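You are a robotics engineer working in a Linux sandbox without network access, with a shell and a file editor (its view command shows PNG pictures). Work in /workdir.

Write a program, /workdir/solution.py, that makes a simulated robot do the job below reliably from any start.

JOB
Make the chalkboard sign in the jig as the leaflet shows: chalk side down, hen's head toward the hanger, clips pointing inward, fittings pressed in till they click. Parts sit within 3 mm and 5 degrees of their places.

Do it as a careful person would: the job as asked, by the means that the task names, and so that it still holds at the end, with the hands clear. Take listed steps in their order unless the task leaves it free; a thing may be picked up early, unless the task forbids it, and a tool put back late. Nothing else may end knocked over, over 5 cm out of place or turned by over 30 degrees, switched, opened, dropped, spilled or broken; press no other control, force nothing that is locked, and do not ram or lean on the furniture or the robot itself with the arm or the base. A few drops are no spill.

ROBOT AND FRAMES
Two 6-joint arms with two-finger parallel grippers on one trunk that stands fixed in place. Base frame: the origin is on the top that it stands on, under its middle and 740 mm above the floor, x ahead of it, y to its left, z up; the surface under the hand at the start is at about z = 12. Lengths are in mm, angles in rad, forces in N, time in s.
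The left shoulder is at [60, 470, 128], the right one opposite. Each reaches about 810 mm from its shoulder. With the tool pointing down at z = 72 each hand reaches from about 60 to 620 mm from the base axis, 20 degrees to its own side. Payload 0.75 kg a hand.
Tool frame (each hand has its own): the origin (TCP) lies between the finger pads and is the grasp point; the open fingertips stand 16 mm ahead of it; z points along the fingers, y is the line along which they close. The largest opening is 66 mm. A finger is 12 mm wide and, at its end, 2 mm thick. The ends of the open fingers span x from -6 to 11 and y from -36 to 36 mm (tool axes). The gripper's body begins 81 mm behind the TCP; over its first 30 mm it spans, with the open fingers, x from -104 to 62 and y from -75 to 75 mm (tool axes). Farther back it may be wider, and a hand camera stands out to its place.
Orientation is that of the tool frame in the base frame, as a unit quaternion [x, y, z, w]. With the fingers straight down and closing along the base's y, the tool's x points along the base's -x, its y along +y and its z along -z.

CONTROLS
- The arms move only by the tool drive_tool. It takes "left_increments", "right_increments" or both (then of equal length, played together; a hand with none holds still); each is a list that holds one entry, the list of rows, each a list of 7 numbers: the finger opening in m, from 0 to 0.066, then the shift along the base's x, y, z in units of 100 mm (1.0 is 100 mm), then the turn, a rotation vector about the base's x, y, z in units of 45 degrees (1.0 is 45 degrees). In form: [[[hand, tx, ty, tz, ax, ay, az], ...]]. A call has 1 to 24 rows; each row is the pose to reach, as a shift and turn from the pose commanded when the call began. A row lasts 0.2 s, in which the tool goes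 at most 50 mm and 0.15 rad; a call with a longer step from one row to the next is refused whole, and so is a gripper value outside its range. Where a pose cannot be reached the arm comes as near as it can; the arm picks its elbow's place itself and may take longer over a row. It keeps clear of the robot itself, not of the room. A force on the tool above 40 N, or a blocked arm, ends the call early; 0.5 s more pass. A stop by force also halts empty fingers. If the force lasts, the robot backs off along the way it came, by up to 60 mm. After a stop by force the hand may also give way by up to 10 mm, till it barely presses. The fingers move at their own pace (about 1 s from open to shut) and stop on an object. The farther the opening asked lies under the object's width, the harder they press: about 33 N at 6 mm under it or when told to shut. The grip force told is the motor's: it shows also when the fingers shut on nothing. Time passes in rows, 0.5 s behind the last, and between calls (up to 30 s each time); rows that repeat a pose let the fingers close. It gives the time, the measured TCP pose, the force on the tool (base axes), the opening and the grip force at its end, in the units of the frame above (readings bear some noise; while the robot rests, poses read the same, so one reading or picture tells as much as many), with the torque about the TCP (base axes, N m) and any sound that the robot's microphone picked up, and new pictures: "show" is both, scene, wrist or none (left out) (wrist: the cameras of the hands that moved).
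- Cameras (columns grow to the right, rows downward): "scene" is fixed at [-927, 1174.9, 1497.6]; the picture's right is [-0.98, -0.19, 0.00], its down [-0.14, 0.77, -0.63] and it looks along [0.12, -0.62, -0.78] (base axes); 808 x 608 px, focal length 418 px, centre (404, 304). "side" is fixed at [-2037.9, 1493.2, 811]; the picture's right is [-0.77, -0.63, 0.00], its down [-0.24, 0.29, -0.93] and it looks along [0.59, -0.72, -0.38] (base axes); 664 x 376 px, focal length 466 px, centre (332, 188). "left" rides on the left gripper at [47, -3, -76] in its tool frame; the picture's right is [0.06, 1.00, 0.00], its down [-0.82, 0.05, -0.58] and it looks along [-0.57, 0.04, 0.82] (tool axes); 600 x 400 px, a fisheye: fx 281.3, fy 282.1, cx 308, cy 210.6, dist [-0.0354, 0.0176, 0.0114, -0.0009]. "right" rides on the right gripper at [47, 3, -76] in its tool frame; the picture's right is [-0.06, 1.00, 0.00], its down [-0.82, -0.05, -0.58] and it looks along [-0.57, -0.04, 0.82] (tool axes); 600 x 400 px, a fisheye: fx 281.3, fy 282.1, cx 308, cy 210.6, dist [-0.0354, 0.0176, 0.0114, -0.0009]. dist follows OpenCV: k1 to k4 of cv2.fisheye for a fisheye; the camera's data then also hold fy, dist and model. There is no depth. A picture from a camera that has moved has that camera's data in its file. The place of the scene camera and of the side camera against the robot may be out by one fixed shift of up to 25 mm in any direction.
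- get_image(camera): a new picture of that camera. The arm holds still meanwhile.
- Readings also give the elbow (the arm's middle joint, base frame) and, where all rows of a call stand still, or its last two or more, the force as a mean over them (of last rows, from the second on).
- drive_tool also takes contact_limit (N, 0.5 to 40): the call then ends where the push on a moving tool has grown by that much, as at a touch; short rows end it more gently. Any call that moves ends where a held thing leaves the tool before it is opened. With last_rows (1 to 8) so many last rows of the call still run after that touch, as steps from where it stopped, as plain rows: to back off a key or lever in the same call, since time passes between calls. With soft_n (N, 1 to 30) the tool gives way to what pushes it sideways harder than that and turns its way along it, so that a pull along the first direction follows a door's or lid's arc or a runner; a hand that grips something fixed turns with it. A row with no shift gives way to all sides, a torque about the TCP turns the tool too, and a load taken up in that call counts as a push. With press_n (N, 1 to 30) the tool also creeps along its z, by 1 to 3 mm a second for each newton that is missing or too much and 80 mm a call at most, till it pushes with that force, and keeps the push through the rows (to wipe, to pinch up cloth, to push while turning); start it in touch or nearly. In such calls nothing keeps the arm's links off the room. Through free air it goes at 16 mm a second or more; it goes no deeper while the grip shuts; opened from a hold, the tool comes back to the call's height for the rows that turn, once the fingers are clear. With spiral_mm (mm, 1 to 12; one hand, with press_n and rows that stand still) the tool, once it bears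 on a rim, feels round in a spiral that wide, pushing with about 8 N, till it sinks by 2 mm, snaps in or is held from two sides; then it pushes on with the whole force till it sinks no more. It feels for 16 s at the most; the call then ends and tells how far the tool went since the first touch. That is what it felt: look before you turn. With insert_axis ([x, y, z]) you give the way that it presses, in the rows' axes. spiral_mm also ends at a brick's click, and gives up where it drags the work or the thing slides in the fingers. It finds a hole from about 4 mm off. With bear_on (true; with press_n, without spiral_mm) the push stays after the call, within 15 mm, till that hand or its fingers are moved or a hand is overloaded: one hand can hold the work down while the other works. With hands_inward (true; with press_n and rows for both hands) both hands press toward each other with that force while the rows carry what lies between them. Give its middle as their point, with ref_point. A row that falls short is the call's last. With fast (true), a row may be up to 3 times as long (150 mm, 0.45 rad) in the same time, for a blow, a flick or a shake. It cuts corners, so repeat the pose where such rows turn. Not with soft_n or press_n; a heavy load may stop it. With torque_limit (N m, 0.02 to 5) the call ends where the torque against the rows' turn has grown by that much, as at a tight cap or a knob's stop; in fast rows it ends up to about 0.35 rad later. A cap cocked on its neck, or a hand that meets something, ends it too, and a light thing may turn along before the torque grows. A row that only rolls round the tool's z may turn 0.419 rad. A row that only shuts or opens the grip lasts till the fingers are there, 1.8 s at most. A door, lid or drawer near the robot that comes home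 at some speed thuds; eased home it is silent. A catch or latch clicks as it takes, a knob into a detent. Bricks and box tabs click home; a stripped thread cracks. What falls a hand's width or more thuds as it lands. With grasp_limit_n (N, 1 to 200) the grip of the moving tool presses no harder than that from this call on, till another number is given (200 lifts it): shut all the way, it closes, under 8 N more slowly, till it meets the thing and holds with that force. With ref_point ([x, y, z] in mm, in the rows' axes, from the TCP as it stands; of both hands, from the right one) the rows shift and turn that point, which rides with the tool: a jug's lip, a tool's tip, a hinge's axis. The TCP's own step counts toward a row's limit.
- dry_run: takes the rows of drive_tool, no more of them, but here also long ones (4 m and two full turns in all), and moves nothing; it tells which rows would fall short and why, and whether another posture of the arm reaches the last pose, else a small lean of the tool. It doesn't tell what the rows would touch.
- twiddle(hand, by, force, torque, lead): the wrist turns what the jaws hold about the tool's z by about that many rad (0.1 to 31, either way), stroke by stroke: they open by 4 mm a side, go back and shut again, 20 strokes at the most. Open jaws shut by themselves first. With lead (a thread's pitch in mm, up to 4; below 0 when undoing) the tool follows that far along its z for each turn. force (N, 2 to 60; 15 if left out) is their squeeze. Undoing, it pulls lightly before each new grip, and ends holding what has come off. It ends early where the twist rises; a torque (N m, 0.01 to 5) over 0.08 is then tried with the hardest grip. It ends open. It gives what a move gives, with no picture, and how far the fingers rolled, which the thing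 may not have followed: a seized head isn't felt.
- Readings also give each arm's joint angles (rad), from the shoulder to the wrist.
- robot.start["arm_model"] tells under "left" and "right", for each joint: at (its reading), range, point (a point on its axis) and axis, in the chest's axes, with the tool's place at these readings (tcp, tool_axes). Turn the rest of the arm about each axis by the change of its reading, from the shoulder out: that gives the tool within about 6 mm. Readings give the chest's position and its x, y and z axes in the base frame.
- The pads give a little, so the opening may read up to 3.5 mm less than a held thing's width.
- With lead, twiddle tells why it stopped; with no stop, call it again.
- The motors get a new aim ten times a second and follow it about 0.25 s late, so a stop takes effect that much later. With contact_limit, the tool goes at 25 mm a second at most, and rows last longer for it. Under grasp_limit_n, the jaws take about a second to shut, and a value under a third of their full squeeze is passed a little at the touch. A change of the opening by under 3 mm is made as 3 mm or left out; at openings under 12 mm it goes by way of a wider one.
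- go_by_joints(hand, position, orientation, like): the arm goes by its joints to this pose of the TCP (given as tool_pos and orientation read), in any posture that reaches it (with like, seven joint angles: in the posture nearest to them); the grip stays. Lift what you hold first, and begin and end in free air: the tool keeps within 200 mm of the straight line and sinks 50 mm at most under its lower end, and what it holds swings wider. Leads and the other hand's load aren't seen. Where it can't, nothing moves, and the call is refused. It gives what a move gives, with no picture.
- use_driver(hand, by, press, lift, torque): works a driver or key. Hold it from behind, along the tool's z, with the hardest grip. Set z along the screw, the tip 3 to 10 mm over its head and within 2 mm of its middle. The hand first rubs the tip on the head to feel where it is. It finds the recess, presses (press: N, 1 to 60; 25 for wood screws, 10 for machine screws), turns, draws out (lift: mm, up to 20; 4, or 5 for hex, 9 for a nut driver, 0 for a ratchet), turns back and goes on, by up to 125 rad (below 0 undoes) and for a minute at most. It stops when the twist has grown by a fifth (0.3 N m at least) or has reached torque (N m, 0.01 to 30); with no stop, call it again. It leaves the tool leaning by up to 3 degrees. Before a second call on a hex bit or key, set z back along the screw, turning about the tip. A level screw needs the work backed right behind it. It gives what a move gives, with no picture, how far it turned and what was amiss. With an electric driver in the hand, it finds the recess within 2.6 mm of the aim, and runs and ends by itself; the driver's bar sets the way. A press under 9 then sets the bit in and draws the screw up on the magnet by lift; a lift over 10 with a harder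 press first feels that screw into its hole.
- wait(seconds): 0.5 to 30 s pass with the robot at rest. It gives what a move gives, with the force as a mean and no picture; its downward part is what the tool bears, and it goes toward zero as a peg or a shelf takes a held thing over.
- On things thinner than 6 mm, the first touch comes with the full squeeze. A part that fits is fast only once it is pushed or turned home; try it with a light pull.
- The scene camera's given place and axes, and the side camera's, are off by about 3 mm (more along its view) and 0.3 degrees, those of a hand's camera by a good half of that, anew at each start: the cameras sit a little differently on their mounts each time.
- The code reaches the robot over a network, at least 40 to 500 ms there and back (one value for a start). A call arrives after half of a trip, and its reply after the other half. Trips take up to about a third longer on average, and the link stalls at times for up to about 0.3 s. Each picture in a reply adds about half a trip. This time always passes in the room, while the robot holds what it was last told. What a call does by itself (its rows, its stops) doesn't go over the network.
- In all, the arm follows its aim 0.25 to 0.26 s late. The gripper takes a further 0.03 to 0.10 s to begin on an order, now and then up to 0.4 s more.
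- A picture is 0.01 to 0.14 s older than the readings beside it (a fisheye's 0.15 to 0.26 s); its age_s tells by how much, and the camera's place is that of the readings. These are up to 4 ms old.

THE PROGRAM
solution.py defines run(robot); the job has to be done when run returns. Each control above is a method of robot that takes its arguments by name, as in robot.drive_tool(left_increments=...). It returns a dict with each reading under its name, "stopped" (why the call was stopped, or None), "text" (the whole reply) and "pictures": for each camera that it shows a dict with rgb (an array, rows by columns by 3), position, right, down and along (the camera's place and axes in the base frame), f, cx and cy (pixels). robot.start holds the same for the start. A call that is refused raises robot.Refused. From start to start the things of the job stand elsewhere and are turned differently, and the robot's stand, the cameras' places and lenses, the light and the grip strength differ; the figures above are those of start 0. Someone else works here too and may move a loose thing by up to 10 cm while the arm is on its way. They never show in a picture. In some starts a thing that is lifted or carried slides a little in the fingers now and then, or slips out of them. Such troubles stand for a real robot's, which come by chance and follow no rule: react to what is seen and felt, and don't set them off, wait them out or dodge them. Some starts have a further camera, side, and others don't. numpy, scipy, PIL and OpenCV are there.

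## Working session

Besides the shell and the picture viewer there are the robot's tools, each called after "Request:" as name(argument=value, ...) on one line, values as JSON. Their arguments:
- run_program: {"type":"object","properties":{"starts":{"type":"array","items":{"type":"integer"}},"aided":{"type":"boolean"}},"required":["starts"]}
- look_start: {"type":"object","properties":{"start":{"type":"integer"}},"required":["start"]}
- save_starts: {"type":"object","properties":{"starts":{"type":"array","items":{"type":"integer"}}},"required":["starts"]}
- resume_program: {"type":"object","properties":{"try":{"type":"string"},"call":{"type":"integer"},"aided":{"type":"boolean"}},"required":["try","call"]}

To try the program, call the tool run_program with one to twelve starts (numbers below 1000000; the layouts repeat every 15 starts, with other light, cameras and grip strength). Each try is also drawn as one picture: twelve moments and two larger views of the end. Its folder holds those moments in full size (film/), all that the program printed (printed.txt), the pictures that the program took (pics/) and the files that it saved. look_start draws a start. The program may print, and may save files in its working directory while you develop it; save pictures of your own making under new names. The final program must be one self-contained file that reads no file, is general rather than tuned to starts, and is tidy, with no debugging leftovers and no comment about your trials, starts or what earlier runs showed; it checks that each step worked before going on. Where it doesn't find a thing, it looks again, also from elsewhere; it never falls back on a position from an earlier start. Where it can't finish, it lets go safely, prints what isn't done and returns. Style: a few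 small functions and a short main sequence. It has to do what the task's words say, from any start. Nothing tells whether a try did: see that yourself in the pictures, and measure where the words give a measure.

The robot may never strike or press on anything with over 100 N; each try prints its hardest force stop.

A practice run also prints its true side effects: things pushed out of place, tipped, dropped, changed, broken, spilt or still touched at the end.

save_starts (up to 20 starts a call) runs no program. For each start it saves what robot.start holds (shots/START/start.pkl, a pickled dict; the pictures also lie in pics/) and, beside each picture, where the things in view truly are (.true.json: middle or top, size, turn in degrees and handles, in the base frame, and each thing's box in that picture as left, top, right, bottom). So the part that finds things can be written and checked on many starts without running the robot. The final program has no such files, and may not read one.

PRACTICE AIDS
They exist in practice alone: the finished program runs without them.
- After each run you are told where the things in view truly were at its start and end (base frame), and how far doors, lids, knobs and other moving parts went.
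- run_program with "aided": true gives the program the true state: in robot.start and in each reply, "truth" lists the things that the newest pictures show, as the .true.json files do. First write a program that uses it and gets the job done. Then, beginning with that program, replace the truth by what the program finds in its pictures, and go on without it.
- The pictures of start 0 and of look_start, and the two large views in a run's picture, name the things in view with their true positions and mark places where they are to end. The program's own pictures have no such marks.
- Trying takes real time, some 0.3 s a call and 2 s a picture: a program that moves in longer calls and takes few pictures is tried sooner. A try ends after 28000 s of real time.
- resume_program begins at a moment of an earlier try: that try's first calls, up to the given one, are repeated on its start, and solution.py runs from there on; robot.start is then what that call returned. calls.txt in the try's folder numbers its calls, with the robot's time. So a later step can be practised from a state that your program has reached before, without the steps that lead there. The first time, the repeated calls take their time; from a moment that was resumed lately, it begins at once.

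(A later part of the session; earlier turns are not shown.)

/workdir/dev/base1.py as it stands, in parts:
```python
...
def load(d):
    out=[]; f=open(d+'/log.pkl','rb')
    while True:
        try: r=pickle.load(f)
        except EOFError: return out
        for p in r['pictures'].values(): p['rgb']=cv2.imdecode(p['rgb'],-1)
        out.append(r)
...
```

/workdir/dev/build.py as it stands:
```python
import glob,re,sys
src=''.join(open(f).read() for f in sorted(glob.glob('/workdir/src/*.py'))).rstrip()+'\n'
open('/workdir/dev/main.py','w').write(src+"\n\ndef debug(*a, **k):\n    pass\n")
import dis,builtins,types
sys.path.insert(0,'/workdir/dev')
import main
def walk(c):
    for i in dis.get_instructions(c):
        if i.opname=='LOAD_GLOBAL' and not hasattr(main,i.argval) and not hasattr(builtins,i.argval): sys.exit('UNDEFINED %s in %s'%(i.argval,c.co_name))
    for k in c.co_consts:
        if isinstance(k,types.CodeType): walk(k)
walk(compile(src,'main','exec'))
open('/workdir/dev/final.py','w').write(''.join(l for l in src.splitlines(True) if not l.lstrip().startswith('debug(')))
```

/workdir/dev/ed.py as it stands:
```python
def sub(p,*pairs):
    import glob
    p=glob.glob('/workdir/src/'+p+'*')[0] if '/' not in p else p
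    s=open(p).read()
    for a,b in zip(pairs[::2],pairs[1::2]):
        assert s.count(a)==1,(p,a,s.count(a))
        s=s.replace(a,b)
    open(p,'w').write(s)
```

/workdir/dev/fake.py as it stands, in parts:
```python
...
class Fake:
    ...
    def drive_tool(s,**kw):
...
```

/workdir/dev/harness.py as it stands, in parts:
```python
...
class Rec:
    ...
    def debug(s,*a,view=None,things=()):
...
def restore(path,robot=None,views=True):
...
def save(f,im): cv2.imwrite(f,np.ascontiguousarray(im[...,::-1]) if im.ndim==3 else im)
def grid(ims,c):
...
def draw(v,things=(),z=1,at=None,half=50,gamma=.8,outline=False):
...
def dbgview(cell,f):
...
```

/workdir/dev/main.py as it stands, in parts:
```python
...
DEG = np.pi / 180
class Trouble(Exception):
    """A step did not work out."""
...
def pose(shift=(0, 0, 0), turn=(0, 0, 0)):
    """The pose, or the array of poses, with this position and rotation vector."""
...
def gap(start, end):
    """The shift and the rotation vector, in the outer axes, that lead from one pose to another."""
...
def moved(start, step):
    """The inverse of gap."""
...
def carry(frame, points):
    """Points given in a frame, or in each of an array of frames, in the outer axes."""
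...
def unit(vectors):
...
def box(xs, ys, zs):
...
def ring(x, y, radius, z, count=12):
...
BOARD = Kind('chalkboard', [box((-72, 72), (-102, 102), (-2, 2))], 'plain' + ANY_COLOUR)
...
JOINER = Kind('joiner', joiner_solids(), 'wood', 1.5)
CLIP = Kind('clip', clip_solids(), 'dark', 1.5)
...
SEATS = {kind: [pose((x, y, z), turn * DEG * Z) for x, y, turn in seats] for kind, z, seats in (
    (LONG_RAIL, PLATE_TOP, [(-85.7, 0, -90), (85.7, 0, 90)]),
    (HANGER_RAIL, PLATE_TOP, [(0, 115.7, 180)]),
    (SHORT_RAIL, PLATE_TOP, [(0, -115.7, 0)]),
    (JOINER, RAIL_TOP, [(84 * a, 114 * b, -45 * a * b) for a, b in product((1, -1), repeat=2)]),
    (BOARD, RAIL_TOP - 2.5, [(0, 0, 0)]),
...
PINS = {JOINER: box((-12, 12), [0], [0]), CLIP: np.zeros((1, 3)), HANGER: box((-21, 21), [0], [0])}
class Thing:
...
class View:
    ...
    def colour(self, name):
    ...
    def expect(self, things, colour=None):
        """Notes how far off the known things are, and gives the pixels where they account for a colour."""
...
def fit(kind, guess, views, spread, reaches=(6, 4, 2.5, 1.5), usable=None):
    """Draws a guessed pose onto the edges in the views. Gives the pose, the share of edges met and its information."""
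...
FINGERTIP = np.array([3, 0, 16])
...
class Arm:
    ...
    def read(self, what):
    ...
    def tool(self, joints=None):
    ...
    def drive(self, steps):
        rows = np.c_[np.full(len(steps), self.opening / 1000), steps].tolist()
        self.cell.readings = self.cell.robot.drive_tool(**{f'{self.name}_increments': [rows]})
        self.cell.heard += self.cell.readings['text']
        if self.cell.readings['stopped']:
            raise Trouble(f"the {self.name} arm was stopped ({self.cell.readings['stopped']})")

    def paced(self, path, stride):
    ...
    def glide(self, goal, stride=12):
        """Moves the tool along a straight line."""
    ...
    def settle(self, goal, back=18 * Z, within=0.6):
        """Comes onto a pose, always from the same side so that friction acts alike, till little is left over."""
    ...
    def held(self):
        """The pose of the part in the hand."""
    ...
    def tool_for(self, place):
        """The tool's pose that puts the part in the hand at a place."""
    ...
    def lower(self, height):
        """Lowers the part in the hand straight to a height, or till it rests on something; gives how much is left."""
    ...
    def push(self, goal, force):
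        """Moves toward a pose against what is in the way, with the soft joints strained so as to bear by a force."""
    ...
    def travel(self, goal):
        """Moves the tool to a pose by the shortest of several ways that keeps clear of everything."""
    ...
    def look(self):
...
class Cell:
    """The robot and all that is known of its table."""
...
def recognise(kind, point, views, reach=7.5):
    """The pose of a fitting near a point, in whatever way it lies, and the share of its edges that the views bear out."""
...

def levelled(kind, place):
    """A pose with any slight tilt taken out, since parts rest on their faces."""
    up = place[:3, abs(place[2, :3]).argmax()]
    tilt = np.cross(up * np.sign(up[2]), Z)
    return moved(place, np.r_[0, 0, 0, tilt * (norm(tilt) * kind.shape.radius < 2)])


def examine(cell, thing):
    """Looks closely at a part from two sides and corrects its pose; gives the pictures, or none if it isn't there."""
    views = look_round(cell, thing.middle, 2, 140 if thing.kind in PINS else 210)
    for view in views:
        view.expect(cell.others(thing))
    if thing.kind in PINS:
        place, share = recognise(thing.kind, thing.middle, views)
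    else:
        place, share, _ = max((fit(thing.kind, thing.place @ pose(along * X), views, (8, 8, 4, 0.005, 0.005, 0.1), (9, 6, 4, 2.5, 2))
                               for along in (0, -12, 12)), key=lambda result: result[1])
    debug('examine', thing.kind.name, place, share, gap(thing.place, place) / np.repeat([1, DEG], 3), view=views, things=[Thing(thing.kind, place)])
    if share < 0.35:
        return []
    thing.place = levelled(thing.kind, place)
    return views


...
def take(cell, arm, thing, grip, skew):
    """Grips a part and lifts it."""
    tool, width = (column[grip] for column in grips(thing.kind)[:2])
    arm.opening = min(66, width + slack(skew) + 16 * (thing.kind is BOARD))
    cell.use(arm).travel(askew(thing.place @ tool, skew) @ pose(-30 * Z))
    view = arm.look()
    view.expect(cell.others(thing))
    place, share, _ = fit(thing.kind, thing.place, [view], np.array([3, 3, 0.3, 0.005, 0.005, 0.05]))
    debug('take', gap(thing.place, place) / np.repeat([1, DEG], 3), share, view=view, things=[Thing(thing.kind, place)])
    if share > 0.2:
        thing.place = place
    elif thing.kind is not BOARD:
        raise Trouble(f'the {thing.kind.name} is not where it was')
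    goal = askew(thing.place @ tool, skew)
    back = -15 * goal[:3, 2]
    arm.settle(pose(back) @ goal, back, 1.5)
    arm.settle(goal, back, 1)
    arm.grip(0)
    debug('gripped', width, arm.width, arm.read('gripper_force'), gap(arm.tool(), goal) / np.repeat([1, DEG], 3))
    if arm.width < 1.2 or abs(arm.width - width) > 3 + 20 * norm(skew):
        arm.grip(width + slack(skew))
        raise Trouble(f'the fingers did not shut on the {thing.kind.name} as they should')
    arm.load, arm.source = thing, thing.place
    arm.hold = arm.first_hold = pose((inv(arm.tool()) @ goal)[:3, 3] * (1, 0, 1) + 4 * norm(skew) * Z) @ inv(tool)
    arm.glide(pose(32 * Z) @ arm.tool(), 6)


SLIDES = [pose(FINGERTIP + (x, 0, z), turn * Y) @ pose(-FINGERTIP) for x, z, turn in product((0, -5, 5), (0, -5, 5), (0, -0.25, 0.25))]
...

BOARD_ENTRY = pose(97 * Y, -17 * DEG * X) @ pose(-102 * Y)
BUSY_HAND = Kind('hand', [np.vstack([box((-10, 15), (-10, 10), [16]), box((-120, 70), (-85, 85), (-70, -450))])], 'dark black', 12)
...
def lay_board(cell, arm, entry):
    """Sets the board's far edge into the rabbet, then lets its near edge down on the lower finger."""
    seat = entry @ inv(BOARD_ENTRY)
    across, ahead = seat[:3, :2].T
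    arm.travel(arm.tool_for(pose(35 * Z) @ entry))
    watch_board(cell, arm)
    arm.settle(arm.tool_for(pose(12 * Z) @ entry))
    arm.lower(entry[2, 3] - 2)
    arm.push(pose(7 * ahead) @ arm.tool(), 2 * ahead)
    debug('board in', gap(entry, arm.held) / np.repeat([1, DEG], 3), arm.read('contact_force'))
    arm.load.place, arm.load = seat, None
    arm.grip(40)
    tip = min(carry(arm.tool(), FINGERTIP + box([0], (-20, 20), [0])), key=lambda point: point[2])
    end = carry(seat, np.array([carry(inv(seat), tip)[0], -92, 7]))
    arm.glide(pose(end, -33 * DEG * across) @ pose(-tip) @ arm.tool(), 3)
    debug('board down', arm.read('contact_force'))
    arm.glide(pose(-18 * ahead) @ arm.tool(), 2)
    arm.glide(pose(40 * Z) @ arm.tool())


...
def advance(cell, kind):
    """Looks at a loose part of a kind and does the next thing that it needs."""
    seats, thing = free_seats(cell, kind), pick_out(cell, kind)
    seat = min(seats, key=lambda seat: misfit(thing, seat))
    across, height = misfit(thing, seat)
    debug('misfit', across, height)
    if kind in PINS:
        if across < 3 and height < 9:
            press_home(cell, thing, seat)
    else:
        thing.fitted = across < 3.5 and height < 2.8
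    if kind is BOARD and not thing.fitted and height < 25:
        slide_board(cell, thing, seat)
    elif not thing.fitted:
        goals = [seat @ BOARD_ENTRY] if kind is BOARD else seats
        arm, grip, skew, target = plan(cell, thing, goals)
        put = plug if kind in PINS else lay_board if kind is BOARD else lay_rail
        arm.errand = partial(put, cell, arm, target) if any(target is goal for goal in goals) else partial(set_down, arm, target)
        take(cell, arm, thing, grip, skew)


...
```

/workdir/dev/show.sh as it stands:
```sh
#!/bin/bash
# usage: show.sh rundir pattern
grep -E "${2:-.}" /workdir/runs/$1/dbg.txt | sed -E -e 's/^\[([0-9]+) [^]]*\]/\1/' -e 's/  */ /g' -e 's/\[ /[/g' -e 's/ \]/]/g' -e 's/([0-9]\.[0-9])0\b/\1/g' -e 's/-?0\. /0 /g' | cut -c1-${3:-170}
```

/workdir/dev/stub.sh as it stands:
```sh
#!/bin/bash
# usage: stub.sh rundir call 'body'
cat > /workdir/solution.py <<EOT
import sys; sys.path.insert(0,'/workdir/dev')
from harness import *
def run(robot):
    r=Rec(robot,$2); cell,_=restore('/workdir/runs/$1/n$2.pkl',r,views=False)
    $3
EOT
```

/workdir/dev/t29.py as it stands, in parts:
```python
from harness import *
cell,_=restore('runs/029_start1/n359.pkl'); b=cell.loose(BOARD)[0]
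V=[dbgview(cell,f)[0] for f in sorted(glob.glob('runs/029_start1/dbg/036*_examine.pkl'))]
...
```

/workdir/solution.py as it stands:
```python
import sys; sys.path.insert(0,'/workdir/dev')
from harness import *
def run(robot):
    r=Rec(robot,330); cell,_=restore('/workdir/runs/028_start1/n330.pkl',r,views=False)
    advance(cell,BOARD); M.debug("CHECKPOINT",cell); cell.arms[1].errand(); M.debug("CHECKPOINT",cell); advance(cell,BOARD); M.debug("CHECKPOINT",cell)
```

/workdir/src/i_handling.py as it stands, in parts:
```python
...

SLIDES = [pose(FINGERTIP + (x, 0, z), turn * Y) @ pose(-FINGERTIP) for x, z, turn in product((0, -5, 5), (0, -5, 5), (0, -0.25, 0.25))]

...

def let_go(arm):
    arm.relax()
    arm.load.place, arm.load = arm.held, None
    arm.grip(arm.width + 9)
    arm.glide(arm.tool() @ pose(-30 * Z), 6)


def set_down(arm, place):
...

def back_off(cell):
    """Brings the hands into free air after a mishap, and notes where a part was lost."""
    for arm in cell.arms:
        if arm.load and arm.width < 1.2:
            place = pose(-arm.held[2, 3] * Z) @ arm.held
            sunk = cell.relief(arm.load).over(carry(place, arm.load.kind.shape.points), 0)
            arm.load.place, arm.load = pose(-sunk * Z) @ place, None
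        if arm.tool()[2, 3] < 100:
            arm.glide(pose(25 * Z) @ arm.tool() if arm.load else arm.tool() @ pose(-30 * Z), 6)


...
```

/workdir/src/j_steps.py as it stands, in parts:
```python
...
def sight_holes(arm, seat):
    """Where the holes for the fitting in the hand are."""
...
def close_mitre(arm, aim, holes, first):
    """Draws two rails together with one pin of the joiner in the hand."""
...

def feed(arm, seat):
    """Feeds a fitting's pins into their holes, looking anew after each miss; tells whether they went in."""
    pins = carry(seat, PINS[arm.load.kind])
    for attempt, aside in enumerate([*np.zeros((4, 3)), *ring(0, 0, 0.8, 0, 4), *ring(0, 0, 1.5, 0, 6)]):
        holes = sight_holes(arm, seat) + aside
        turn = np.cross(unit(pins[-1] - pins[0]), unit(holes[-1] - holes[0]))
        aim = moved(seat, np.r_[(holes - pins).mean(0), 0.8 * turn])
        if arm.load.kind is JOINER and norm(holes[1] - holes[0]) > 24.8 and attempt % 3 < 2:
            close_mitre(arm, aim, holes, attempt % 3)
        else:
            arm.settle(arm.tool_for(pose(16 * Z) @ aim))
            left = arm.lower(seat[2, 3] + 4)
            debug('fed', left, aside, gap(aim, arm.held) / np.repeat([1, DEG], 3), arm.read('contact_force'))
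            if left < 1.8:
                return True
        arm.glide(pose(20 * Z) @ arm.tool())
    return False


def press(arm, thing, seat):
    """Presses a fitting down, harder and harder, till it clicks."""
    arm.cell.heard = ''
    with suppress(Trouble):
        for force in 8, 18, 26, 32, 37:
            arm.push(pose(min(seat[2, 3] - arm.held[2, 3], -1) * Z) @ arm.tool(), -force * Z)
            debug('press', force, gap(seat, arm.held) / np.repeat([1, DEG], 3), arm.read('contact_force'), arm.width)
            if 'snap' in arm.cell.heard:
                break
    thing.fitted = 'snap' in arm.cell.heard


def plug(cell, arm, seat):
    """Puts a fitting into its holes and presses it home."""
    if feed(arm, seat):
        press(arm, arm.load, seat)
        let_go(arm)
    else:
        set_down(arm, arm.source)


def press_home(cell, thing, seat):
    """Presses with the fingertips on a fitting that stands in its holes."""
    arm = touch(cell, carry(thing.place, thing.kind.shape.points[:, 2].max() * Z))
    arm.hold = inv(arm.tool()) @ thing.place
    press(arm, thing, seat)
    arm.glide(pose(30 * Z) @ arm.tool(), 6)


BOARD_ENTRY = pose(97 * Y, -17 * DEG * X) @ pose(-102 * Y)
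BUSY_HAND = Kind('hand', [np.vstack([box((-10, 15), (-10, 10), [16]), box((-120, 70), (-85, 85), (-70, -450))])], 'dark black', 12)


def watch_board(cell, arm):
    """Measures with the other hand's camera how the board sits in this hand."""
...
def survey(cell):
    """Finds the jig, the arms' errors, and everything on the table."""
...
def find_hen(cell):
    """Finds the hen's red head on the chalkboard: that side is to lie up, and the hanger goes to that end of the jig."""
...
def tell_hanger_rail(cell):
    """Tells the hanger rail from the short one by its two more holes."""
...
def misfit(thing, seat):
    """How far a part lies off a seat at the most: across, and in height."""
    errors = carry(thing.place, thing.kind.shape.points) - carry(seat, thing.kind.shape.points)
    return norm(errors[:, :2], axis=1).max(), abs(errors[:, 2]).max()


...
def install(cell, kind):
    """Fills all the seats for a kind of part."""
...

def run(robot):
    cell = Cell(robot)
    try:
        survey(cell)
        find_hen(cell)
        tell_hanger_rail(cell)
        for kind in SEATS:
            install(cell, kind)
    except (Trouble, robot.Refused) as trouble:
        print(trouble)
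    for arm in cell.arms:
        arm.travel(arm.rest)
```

View /workdir/v/a.png

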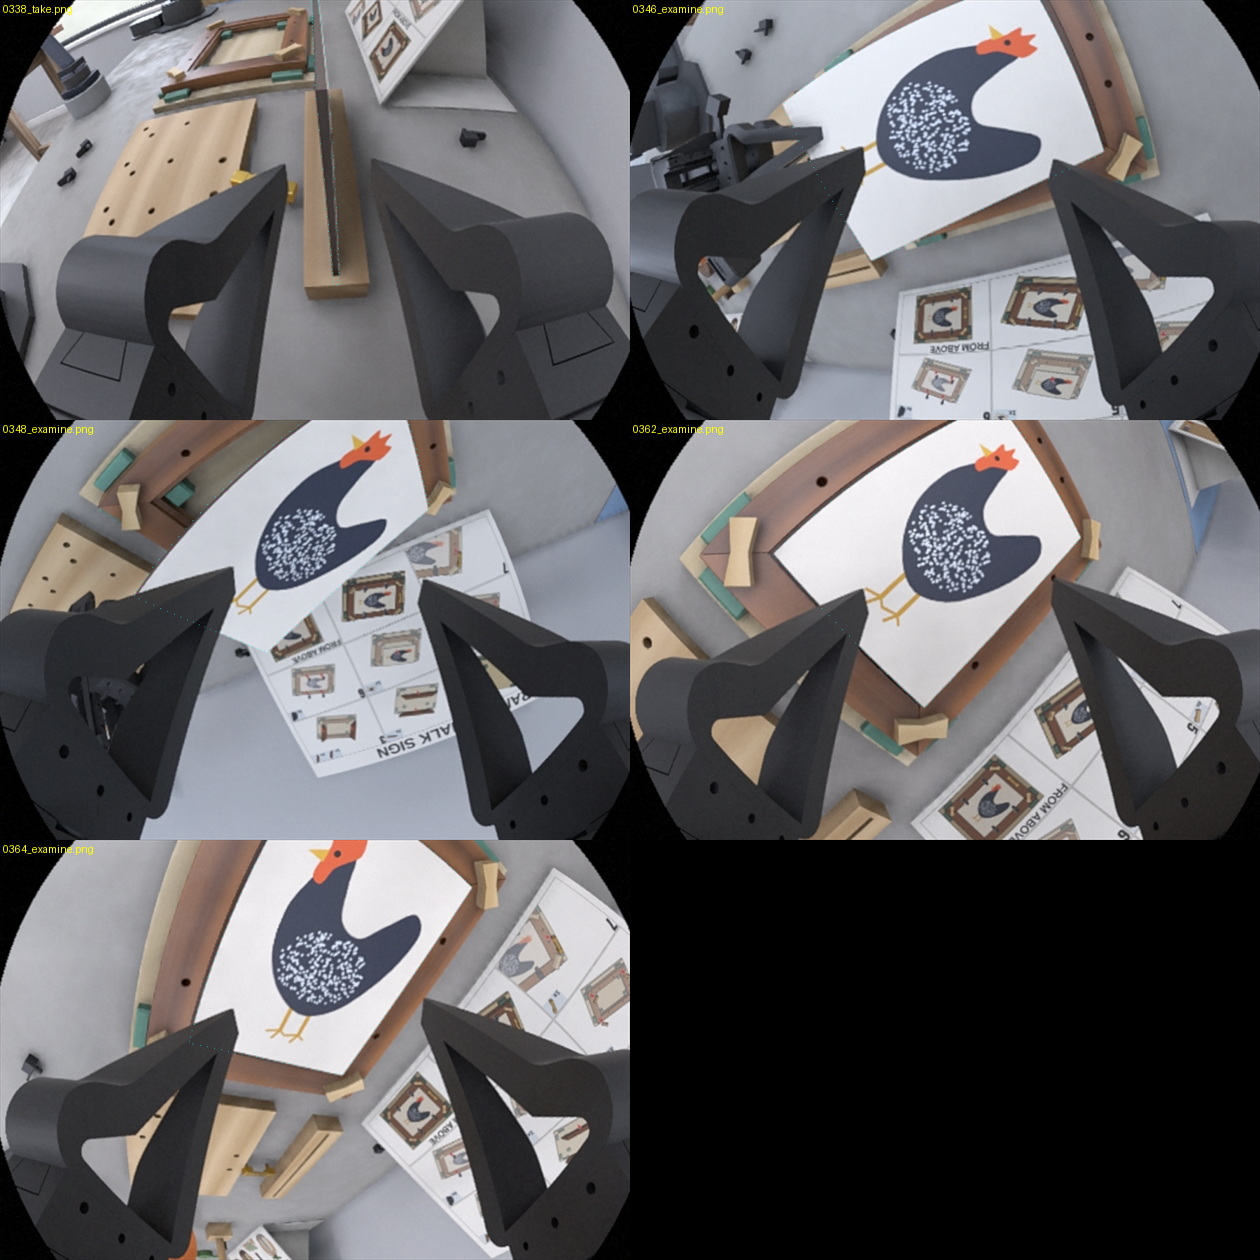

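```bash
cd /workdir && python3 - <<'EOF'
import sys; sys.path.insert(0,'/workdir/dev')
from ed import sub
sub('i_','''        place, share = recognise(thing.kind, thing.middle, views)
    else:
        place, share, _ = max((fit(thing.kind, thing.place @ pose(along * X), views, (8, 8, 4, 0.005, 0.005, 0.1), (9, 6, 4, 2.5, 2))
''','''        place, share = recognise(thing.kind, thing.middle, views)
        place = levelled(place)
    else:
        tilt = 0.05 if thing.kind is BOARD else 0.005
        place, share, _ = max((fit(thing.kind, thing.place @ pose(along * X), views, (8, 8, 4, tilt, tilt, 0.1), (9, 6, 4, 2.5, 2))
''',"    thing.place = levelled(thing.kind, place)","    thing.place = place",
"def levelled(kind, place):","def levelled(place):","(norm(tilt) * kind.shape.radius < 2)","(norm(tilt) < 0.08)")
sub('j_',"thing.fitted = across < 3.5 and height < 2.8","thing.fitted = across < 3.5 and height < (2 if kind is BOARD else 4)",
'''    arm.settle(arm.tool_for(pose(12 * Z) @ entry))
    arm.lower(entry[2, 3] - 2)
    arm.push(pose(7 * ahead) @ arm.tool(), 2 * ahead)
''','''    back = 12 * Z - 12 * ahead
    arm.settle(arm.tool_for(pose(back) @ entry), back, 3)
    arm.settle(arm.tool_for(pose(0.25 * back) @ entry), back, 0.8)
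    arm.glide(pose(-0.4 * back) @ arm.tool(), 2)
''',"pose(97 * Y, -17 * DEG * X)","pose(102 * Y, -17 * DEG * X)")
EOF
python3 dev/build.py && dev/stub.sh 029_start1 359 'for kind in BOARD,CLIP,HANGER: install(cell,kind)'; echo ok
```

```text
ok
```

Request:
resume_program(try="029_start1", call=359)

```text
start 1: the program ran to its end; ended at 1756 s after 300 calls; force stops 1, the hardest at 40 N; side effects: none; picture: runs/030_start1/film.png
truly, at the start (base frame, mm): long rail middle [172.0, 251.0, 11.0], turned 88.0 degrees; short rail middle [257.0, 324.0, 11.0], turned -102.0 degrees; long rail middle [401.0, 362.0, 11.0], turned -92.0 degrees; hanger rail middle [481.0, 297.0, 11.0], turned 94.0 degrees; hen chalkboard middle [475.0, -285.0, 78.0], turned -90.0 degrees; bow tie joiner middle [429.0, -226.0, 11.0], turned -67.0 degrees; bow tie joiner middle [433.0, -449.0, 11.0], turned 129.0 degrees; bow tie joiner middle [184.0, -20.0, 11.0], turned -64.0 degrees; bow tie joiner middle [599.0, -338.0, 11.0], turned -136.0 degrees; retaining clip middle [276.0, -463.0, 7.0], turned -176.0 degrees; retaining clip middle [108.0, -235.0, 7.0], turned 66.0 degrees; retaining clip middle [631.0, -239.0, 7.0], turned -141.0 degrees; retaining clip middle [109.0, -174.0, 7.0], turned 100.0 degrees; picture hanger middle [420.0, -304.0, 13.0], turned -16.0 degrees; orange pumpkin slat middle [305.0, -513.0, 78.0], turned 0.0 degrees; cream pumpkin slat middle [305.0, -554.0, 78.0], turned 0.0 degrees
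truly, at the end (base frame, mm): long rail middle [436.0, 29.0, 23.0], turned 90.0 degrees; short rail middle [349.0, -86.0, 23.0], turned 0.0 degrees; long rail middle [264.0, 31.0, 23.0], turned -90.0 degrees; hanger rail middle [349.0, 146.0, 23.0], turned 180.0 degrees; hen chalkboard middle [350.0, 30.0, 32.0], turned -90.0 degrees; bow tie joiner middle [265.0, 144.0, 35.0], turned 0.0 degrees; bow tie joiner middle [434.0, 143.0, 35.0], turned -90.0 degrees; bow tie joiner middle [433.0, -85.0, 35.0], turned -1.0 degrees; bow tie joiner middle [265.0, -83.0, 35.0], turned 88.0 degrees; retaining clip middle [274.0, 83.0, 36.0], turned -90.0 degrees; retaining clip middle [274.0, -21.0, 36.0], turned -90.0 degrees; retaining clip middle [426.0, -23.0, 36.0], turned 89.0 degrees; retaining clip middle [426.0, 81.0, 36.0], turned 90.0 degrees; picture hanger middle [349.0, 151.0, 35.0], turned 0.0 degrees; orange pumpkin slat middle [305.0, -513.0, 78.0], turned 0.0 degrees; cream pumpkin slat middle [305.0, -554.0, 78.0], turned 0.0 degrees
```

```bash
cd /workdir; dev/show.sh 030_start1 'examine|misfit|plan|TROUBLE|NOTE|holes|fed|drawn|press|gripped' 150
```

```text
364 examine chalkboard <[352.8 33.7 32.9] [0.3 -1.8 -0.]> 0.83 [2.45 1.36 1.41 0 -1.76 -0.1]
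364 misfit 3.11 3.64
379 examine chalkboard <[352.3 32.4 33.1] [0.3 -1.4 -0.1]> 0.87 [-0.47 -1.3 0.14 -0.1 0.34 -0.]
379 misfit 2.24 3.53
392 examine chalkboard <[350.5 31.9 30.3] [0.4 0.5 0.3]> 0.84 [-1.9 -0.48 -2.78 0.36 1.9 0.09]
392 misfit 0.47 2.3
405 examine chalkboard <[349.9 32.3 30.3] [0.4 -0.2 -0.2]> 0.85 [-0.58 0.39 0 -0.41 -0.63 0.02]
405 misfit 0.51 1.7
411 examine clip <[625.7 -233.4 6.7] [-0.9 90 88.1]> 0.63 [-0.07 -1.41 0.05 -2.06 -3.45 -0.4]
411 misfit 323.0 47.34
411 plan clip 4.07 3.25 1 4 1 16 0.95 lean (45.0 45.0) [0 0 0.] <[435.1 -19. 34.] [90.4 0 0.]>
419 gripped 16 14.9 28.0 [-0.86 -1.18 -0.41 -0.45 0.19 0.26]
423 holes [-0.25 -0.25] [1.11] pitch 0.0
428 fed 0.19 [0 0 0.] [-0.22 0.15 4.19 -0.08 -0.23 0.2] (2.2 1.1 5.5)
429 press 8 [-0.11 0.19 3.95 0.24 -0.17 -0.04] (2.7 0.9 15.6) 14.9
430 press 18 [0.19 0.57 3.82 0.57 -0.39 0.14] (6.1 5.0 26.6) 14.9
431 press 26 [0.49 1.12 3.29 0.82 -0.8 0.11] (6.3 5.9 35.6) 14.9
432 NOTE stopped in row 4 (right hand): the force on the tool passed its limit at 40 N (the readings are from after the stop); the commanded pose is n
440 examine clip <[434.1 -15.4 39.6] [-115.8 90 115.8]> 0.49 [-1.73 2.02 1.94 -87.28 -30.17 28.7]
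440 misfit 27.43 17.32
440 plan clip 6.96 3.2 13 4 1 3 1.19 lean (10.0 10.0) [0 0 0.] <[152. 0 7.] [-90 90 0.]>
448 gripped 3 1.9 28.4 [-0.57 0.94 2.1 0.14 -0.17 -0.19]
463 examine clip <[152.3 -1.9 6.3] [93.6 90 -175.7]> 0.64 [-0.36 -0.17 1. 0.05 0.14 -0.04]
463 misfit 118.02 47.71
463 plan clip 4.38 1.8 1 4 1 16 1.69 lean (50.0 40.0) [0 0 0.] <[435.1 -19. 34.] [90.4 0 0.]>
471 gripped 16 15.0 27.7 [-0.04 -0.25 0.54 -0.07 -0.19 -0.29]
475 holes [-0.5 0.] [0.99] pitch 0.0
481 fed 4.83 [0 0 0.] [2.14 1.03 8.83 0.82 -0.31 -0.2] (1.7 -0.4 8.7)
484 holes [-0.5 0.] [1.03] pitch 0.0
490 fed 1.08 [0 0 0.] [-0.43 1.35 5.08 0.11 -0.47 -0.26] (1.6 4.0 3.2)
491 press 8 [-0.65 1.37 -0.04 0.33 -0.67 -0.44] (5.9 4.0 14.8) 14.9
492 NOTE heard: snap
492 press 18 [-0.35 1.52 -1.27 0.66 -1.28 -0.68] (6.4 7.8 18.5) 14.9
500 examine clip <[274.7 -454.8 6.6] [20.3 90 144.3]> 0.69 [0.23 0.52 -0.78 -1.23 -0.75 -0.06]
500 misfit 456.35 47.42
500 plan clip 7.42 3.62 100 3 1 23 1.39 lean (15.0 15.0) [0 0 0.] <[32. -148. 7.] [30 90 0.]>
506 gripped 23 21.8 28.2 [0.48 1.59 0.28 -0.05 -0.32 -0.16]
520 examine clip <[31.2 -149. 5.9] [147.6 90 117.3]> 0.75 [-0.62 0.08 0.28 -0.11 0.1 0.65]
520 misfit 292.3 48.1
520 plan clip 4.2 1.9 1 3 0 16 1.89 lean (45.0 45.0) [0 0 0.] <[265.7 83.6 34.] [-89.6 0 0.]>
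529 gripped 16 14.9 27.7 [1.02 0.09 0.55 -0.25 -0.01 0.21]
533 holes [0 -0.25] [1.08] pitch 0.0
536 fed -0.21 [0 0 0.] [-0.24 -0.06 3.79 0.11 0.13 0.08] (0.5 -1.6 4.3)
537 NOTE heard: snap
537 press 8 [0.22 0 -1.19 0.59 0.09 0.36] (1.8 -1.0 10.7) 14.9
545 examine clip <[116.2 -166.4 5.5] [-32. 90 177.4]> 0.69 [0.34 0.94 -0.82 2.85 -1.01 -0.84]
545 misfit 251.53 48.51
545 plan clip 5.51 1.99 0 2 1 16 1.69 lean (50.0 40.0) [0 0 0.] <[434.3 85. 34.] [90.4 0 0.]>
552 gripped 16 14.9 28.1 [-0.15 1.02 1.03 -0.39 -0.17 0.08]
556 holes [-0.25 -0.75] [1.12] pitch 0.0
562 fed -0.98 [0 0 0.] [0.08 1.66 3.02 0.23 0.18 -0.19] (0.5 2.0 3.6)
563 press 8 [-0.2 0.92 0.46 0.5 0.31 -0.33] (-6.6 -5.4 10.9) 14.9
564 NOTE heard: snap
564 press 18 [-0.47 1.3 -0.42 0.57 -0.19 -0.17] (-3.6 -3.3 21.7) 14.9
572 examine clip <[118.6 -231.7 5.4] [-63.4 90 178.7]> 0.72 [0.28 -0.16 -0.71 1.56 -0.68 -0.15]
572 misfit 295.47 48.56
572 plan clip 6.13 1.99 98 1 1 16 0.39 lean (5.0 5.0) [0 0 0.] <[60 -140 7.] [30 90 0.]>
578 gripped 16 14.9 28.3 [-0.13 0.16 0.48 0.22 -0.02 -0.19]
592 examine clip <[61.4 -140.1 6.4] [51.1 90 21.8]> 0.63 [-0.23 -0.32 1.25 -0.35 0.21 -0.13]
592 misfit 260.58 47.58
592 plan clip 4.78 1.8 0 1 0 16 1.69 lean (50.0 40.0) [0 0 0.] <[266.5 -20.4 34.] [-89.6 0 0.]>
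600 gripped 16 14.9 27.8 [0.17 0.15 -0.62 -0.37 -0.05 -0.19]
604 holes [-0.25 1.] [1.09] pitch 0.0
609 fed -0.46 [0 0 0.] [0.16 -1.45 3.54 -0.19 -0.14 -0.05] (0.7 -0.8 4.2)
610 press 8 [-0.07 -0.02 1.06 -0.27 -0.12 0.28] (1.1 -0.6 12.1) 14.9
611 NOTE heard: snap
611 press 18 [0.1 0.91 -0.46 -0.54 -0.17 0.38] (3.5 -6.6 19.7) 14.9
619 examine hanger <[423.6 -300.6 11.9] [165. -6.2 2.2]> 0.58 [-1.95 0.83 -1.22 0.9 2.53 -0.02]
619 misfit 467.39 25.24
619 plan hanger 5.28 2.83 2 2 1 12 1.2 lean (13.99 20.0) [0 0 0.] <[152. 0 10.] [0 0 0.]>
625 gripped 12 11.9 27.8 [-0.03 0.46 0.39 0.08 0.09 0.23]
639 examine hanger <[153.9 -1.6 9.3] [178.7 0 -0.]> 0.65 [0.01 -0.03 0.04 0.26 -0.02 179.19]
639 misfit 250.19 24.67
639 plan hanger 2.19 1.5 0 2 0 54 0.19 lean (0.0 0.0) [0 0 0.] <[349.4 153.4 34.] [0.4 0 0.]>
647 gripped 54 53.9 27.8 [-0.01 -0.4 0.44 0.04 -0.22 -0.04]
651 holes [-0.25 -0.5] [-0.75 -0.75] [1.23 0.97] pitch 41.5
654 fed -0.0 [0 0 0.] [0.01 -0.49 4. -0.08 -0.3 -0.18] (1.4 -0.5 4.5)
655 press 8 [-0.32 -1.05 0.8 -0.17 -0.22 -0.38] (1.1 -0.7 15.7) 53.9
656 NOTE heard: snap
656 press 18 [-0.35 -1.04 -0.11 -0.42 -0.15 -0.22] (1.5 -0.9 23.6) 53.9
```

```bash
cd /workdir && tail -1 runs/030_start1/dbg.txt; dev/show.sh 030_start1 '^\[(41[4-9]|42.|43[0-5]) ' 290;  dev/show.sh 030_start1 'hold' 190; rm -f v/a.png; python3 dev/mont.py runs/030_start1/dbg/041*take.png runs/030_start1/dbg/0423*.png runs/030_start1/dbg/0440*.png runs/030_start1/dbg/0533*.png -c 2 -s 0.7 -r 0
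```

```text
[659 907s/212] CHECKPOINT
414 take [0.35 1.97 -0.01 -0.01 0 -0.99] 0.54
415 settle 0 [1.44 0.12 3.66 -0.13 -0.36 0.33] (-10.0 -2.7 2.3)
416 settle 1 [-0.64 1.13 0.5 -0.24 -0.58 0.22] (-15.8 -2.8 1.2)
417 settle 0 [0.16 -1.88 0.59 0.02 0.03 -0.16] (-15.7 -3.5 2.3)
418 settle 1 [0.35 -0.78 0.7 0.2 0 -0.08] (-16.0 -3.5 3.7)
419 gripped 16 14.9 28.0 [-0.86 -1.18 -0.41 -0.45 0.19 0.26]
420 CHECKPOINT
423 hold [0.01 0 0.01 0 0 -0.] 0.0 slid [0.2 0 6.08 -0.01 16.17 0.01] 0.27
423 holes [-0.25 -0.25] [1.11] pitch 0.0
424 settle 0 [-1.29 -0.71 -1.27 -0.23 -0.23 0.31] (1.9 1.7 4.7)
425 settle 1 [1. -0.92 0.17 -0.12 -0.36 -0.14] (1.6 1.6 4.1)
426 settle 2 [-0.12 0.71 0.36 -0.12 -0.29 0.22] (2.4 1.4 4.2)
427 lower [434.73 -19.26 1.08] (2.2 1.1 3.1)
428 lower [434.61 -19.14 0.19] (2.2 1.1 5.5)
428 fed 0.19 [0 0 0.] [-0.22 0.15 4.19 -0.08 -0.23 0.2] (2.2 1.1 5.5)
429 press 8 [-0.11 0.19 3.95 0.24 -0.17 -0.04] (2.7 0.9 15.6) 14.9
430 press 18 [0.19 0.57 3.82 0.57 -0.39 0.14] (6.1 5.0 26.6) 14.9
431 press 26 [0.49 1.12 3.29 0.82 -0.8 0.11] (6.3 5.9 35.6) 14.9
432 NOTE stopped in row 4 (right hand): the force on the tool passed its limit at 40 N (the readings are from after the stop); the commanded pose is now the measured one
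435 CHECKPOINT
423 hold [0.01 0 0.01 0 0 -0.] 0.0 slid [0.2 0 6.08 -0.01 16.17 0.01] 0.27
452 hold [0.17 -0.03 0.43 -0.06 -0.22 -0.41] 0.71 slid [0.04 -0.02 0.87 -0.29 0.11 -0.28] 0.8
475 hold [1.1 0 0.65 0 -0.08 0.02] 0.21 slid [-2.04 0 7.09 0 11.29 -0.] 0.28
484 hold [1.09 0 0.64 0 -0.08 0.03] 0.21 slid [0.46 0 5.19 0.01 16.49 -0.] 0.3
510 hold [0.37 -0.1 0.55 0.24 -0.41 -0.46] 0.7 slid [-0.7 -0.27 2.88 1.5 0.75 -0.18] 0.79
533 hold [-0.01 0 0.02 0 0.05 -0.] 0.27 slid [-0.18 0 0.5 0.01 3.91 -0.02] 0.47
556 hold [0.97 0 0.58 -0.01 -0.07 0.07] 0.23 slid [-2.19 0 7.12 -0.08 11.31 0.1] 0.29
581 hold [-0.4 0.1 -0.15 -0.04 -0.92 -0.5] 0.57 slid [-0.76 0.13 0.94 -0.23 -1.59 -0.47] 0.62
604 hold [0.11 0 0.11 0 0.07 -0.04] 0.29 slid [0.45 -0.01 0 0.04 6.83 -0.06] 0.39
629 hold [-0.47 0.19 -0.28 0.08 -0.1 -0.35] 0.47 slid [2.2 0.02 -1.55 0.15 -9.64 0.03] 0.45
651 hold [0.31 0.11 -0.6 0.04 0.84 -0.28] 0.46 slid [0.98 -0.05 -2.65 0.01 -2.62 -0.27] 0.53
```

View /workdir/v/a.png

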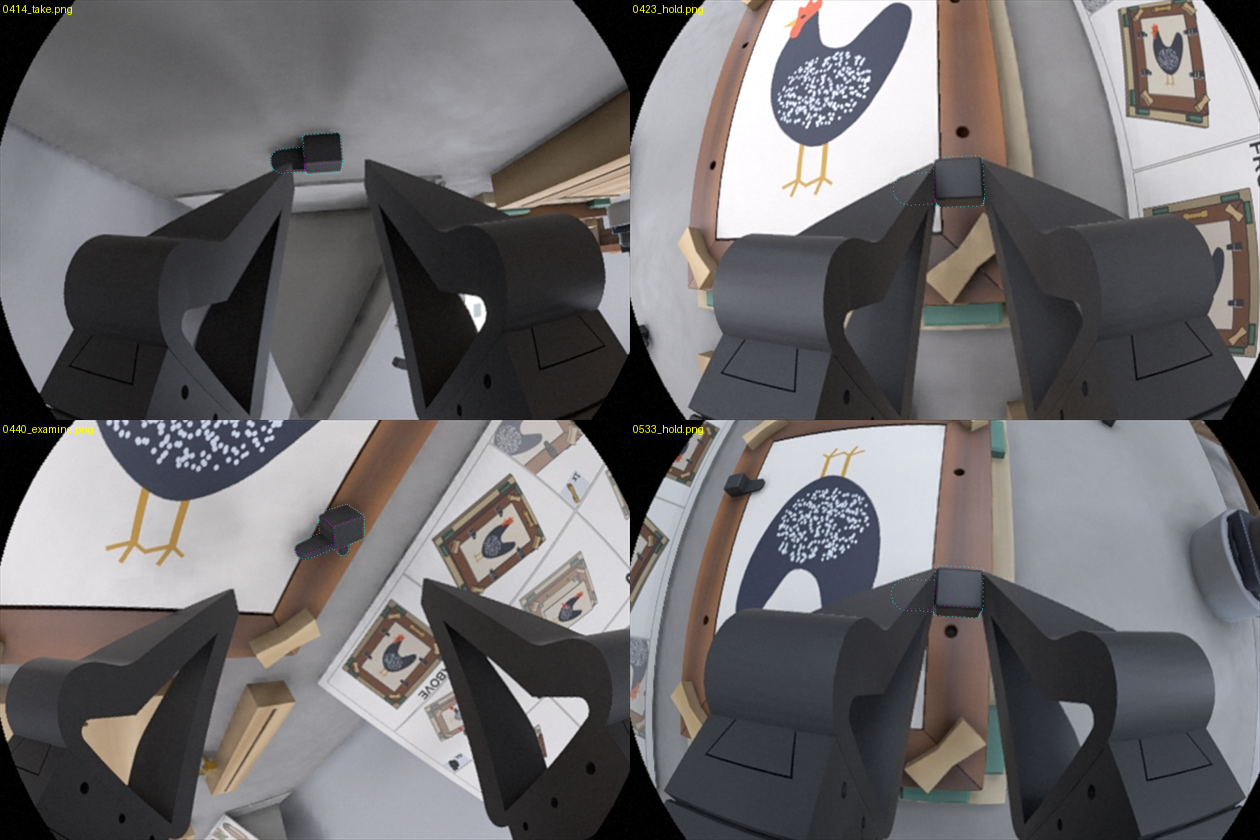

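```bash
cd /workdir && cat > dev/t30.py <<'EOF'
from harness import *
cell,_=restore('runs/029_start1/n359.pkl'); ims=[]
for f in sorted(glob.glob(sys.argv[1])):
    v,(t,)=dbgview(cell,f); T=v.camera@inv(v.arm.camera); h=inv(T)@t.place; v.camera=v.arm.camera
    if t.kind is not CLIP or v.opening<10 or v.opening>18: continue
    v.colours['dark']=v.colour('black')
    p,s,_=fit(t.kind,h,[v],np.array([1,.5,1,.01,.03,.02]))
    p2,s2,_=max((fit(t.kind,sl@h,[v],np.array([4,.5,4,.02,.2,.02])) for sl in SLIDES),key=lambda r:r[1])
    u=np.repeat([1,DEG],3); print(f[-13:],gap(h,p)/u,round(s,2),gap(h,p2)/u,round(s2,2))
    ims.append(draw(v,[Thing(t.kind,p)],z=3,at=carry(p,6*Z),half=40))
save('v/a.png',grid(ims,5))
EOF
rm -f v/a.png; python3 dev/t30.py 'runs/030_start1/dbg/*hold.pkl'
```

```text
0423_hold.pkl [-0.37  0.   -0.02 -0.01  0.48  0.07] 0.36 [-2.43  0.    3.91 -0.05 -1.77  0.12] 0.71
0475_hold.pkl [-1.65  0.   -0.42  0.01  1.68 -0.06] 0.56 [-4.79 -0.    4.62  0.07 -3.3  -0.16] 0.67
0484_hold.pkl [-1.65  0.   -0.41  0.    1.7  -0.  ] 0.59 [-4.78 -0.    4.64  0.01 -3.17 -0.02] 0.66
0533_hold.pkl [-0.14 -0.    0.19  0.01  0.06 -0.06] 0.39 [-2.73  0.07  4.49 -0.   -1.91  0.09] 0.72
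0556_hold.pkl [-1.72  0.   -0.5  -0.01  1.6   0.05] 0.61 [-5.62  0.    5.57 -0.03 -5.25  0.06] 0.64
0581_hold.pkl [-0.02  0.04 -0.05 -0.07 -0.27 -0.25] 0.62 [ 0.24  0.03 -0.82 -0.08 -0.26 -0.33] 0.65
0604_hold.pkl [-0.3  -0.11  0.4  -0.01  1.6   0.13] 0.54 [-3.01  0.13  5.54  0.08 -2.38  0.23] 0.67
```

View /workdir/v/a.png

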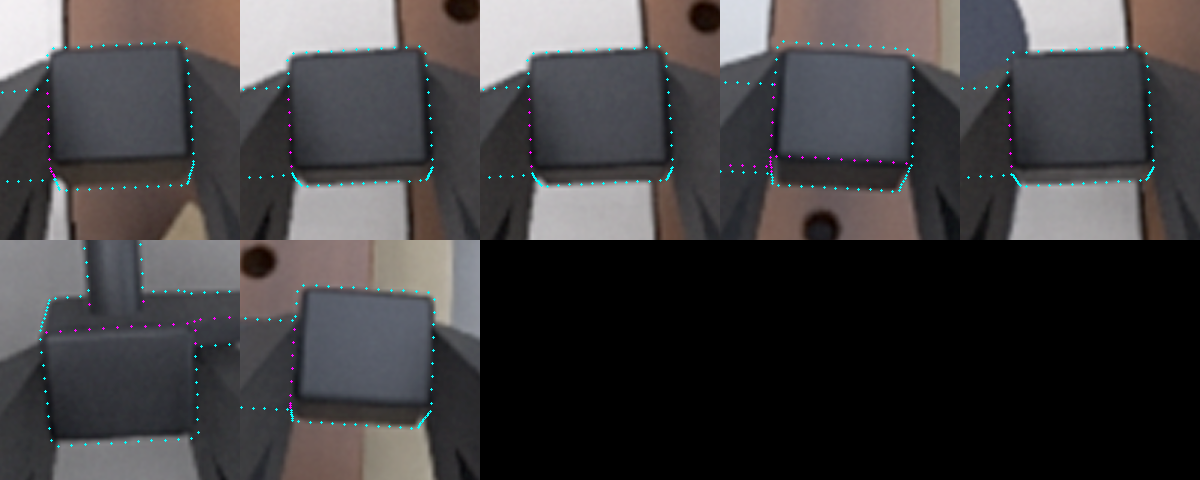

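```bash
cd /workdir && python3 - <<'EOF'
import sys,re; sys.path.insert(0,'/workdir/dev')
from ed import sub
s=open('src/i_handling.py').read()
a=s.index('SLIDES = ['); b=s.index('def let_go')
s=s[:a]+'''SLIDES = [pose(FINGERTIP + (x, 0, z), turn * Y) @ pose(-FINGERTIP) for x, z, turn in box((0, -8, 8), (0, 6), (0, -0.15, 0.15))]


def check_hold(arm):
    """Measures how the part sits between the fingers, where it may have slid; gives the picture."""
    view, kind = arm.look(), arm.load.kind
    view.camera, view.colours['dark'] = arm.camera, view.colour('black')
    slides, spread = (SLIDES[:1], (1, 0.5, 0.5, 0.01, 0.02, 0.02)) if kind in PINS else (SLIDES, (4, 0.5, 4, 0.01, 0.2, 0.02))
    arm.hold, share, _ = max((fit(kind, slide @ arm.first_hold, [view], spread) for slide in slides), key=lambda result: result[1])
    view.camera = arm.tool() @ arm.camera
    debug('hold', gap(arm.first_hold, arm.hold) / np.repeat([1, DEG], 3), share, arm.width, view=view, things=[Thing(kind, arm.held)])
    view.expect([Thing(kind, arm.held)])
    return view


'''+s[b:]
open('src/i_handling.py','w').write(s)
s=open('src/j_steps.py').read()
a=s.index('def feed('); b=s.index('def press_home')
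s=s[:a]+'''def press(arm, thing, seat):
    """Presses a fitting down, harder and harder, till it clicks; tells whether it went into its holes."""
    for force in 8, 18, 25, 31:
        if 'snap' in arm.cell.heard:
            break
        with suppress(Trouble):
            arm.push(pose(min(seat[2, 3] - arm.held[2, 3], -1) * Z) @ arm.tool(), -force * Z)
        debug('press', force, gap(seat, arm.held) / np.repeat([1, DEG], 3), arm.read('contact_force'), arm.width)
        if force > 10 and arm.held[2, 3] > seat[2, 3] + 2.5:
            break
    thing.fitted = 'snap' in arm.cell.heard
    return thing.fitted or arm.held[2, 3] < seat[2, 3] + 2.5


def plug(cell, arm, seat):
    """Feeds a fitting's pins into their holes, looking anew after each miss, and presses it home."""
    pins, cell.heard = carry(seat, PINS[arm.load.kind]), ''
    for attempt, aside in enumerate([*np.zeros((3, 3)), *ring(0, 0, 0.8, 0, 3), *ring(0, 0, -1.5, 0, 5)]):
        holes = sight_holes(arm, seat) + aside
        turn = np.cross(unit(pins[-1] - pins[0]), unit(holes[-1] - holes[0]))
        aim = moved(seat, np.r_[(holes - pins).mean(0), 0.8 * turn])
        if arm.load.kind is JOINER and norm(holes[1] - holes[0]) > 24.9 and attempt % 3 < 2:
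            close_mitre(arm, aim, holes, attempt % 3)
        else:
            arm.settle(arm.tool_for(pose(16 * Z) @ aim))
            left = arm.lower(seat[2, 3] + 4)
            debug('fed', left, aside, gap(aim, arm.held) / np.repeat([1, DEG], 3), arm.read('contact_force'))
            if (left < 1.8 or 'snap' in cell.heard) and press(arm, arm.load, seat):
                return let_go(arm)
        arm.glide(pose(20 * Z) @ arm.tool())
    set_down(arm, arm.source)


'''+s[b:]
s=s.replace("    arm.hold = inv(arm.tool()) @ thing.place\n    press","    arm.hold, cell.heard = inv(arm.tool()) @ thing.place, ''\n    press")
s=s.replace("abs(errors[:, 2]).max()","errors[:, 2].max()").replace("height < (2 if","height < (1.7 if").replace("across, and in height.","across, and upward.")
s=s.replace("            back_off(cell)\n","            with suppress(Trouble):\n                back_off(cell)\n")
a=s.index('def run(')
s=s[:a]+'''def clear_hands(cell):
    """Puts back what a hand still holds, and takes both hands away."""
    for arm in cell.arms:
        with suppress(Trouble):
            if arm.load:
                set_down(arm, arm.source)
        with suppress(Trouble):
            if arm.load:
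                let_go(arm)
            arm.travel(arm.rest)


def run(robot):
    cell, left = Cell(robot), list(SEATS)
    try:
        survey(cell)
        debug('CHECKPOINT', cell)
        find_hen(cell)
        tell_hanger_rail(cell)
        for kind in SEATS:
            install(cell, kind)
            left.remove(kind)
    except Trouble as trouble:
        print(f"Not finished, as {trouble}. Still to be fitted: {', '.join(kind.name for kind in left)}.")
    clear_hands(cell)
'''
open('src/j_steps.py','w').write(s)
sub('e_',"""        self.cell.readings = self.cell.robot.drive_tool(**{f'{self.name}_increments': [rows]})
""","""        try:
            self.cell.readings = self.cell.robot.drive_tool(**{f'{self.name}_increments': [rows]})
        except self.cell.robot.Refused as refusal:
            raise Trouble(f'the {self.name} arm refused a move ({refusal})') from refusal
""")
EOF
python3 dev/build.py && cat > dev/full.py <<'EOF'
import sys; sys.path.insert(0,'/workdir/dev')
import harness
def run(robot):
    harness.M.run(harness.Rec(robot))
EOF
cp dev/full.py solution.py
```

```text
(no output)
```

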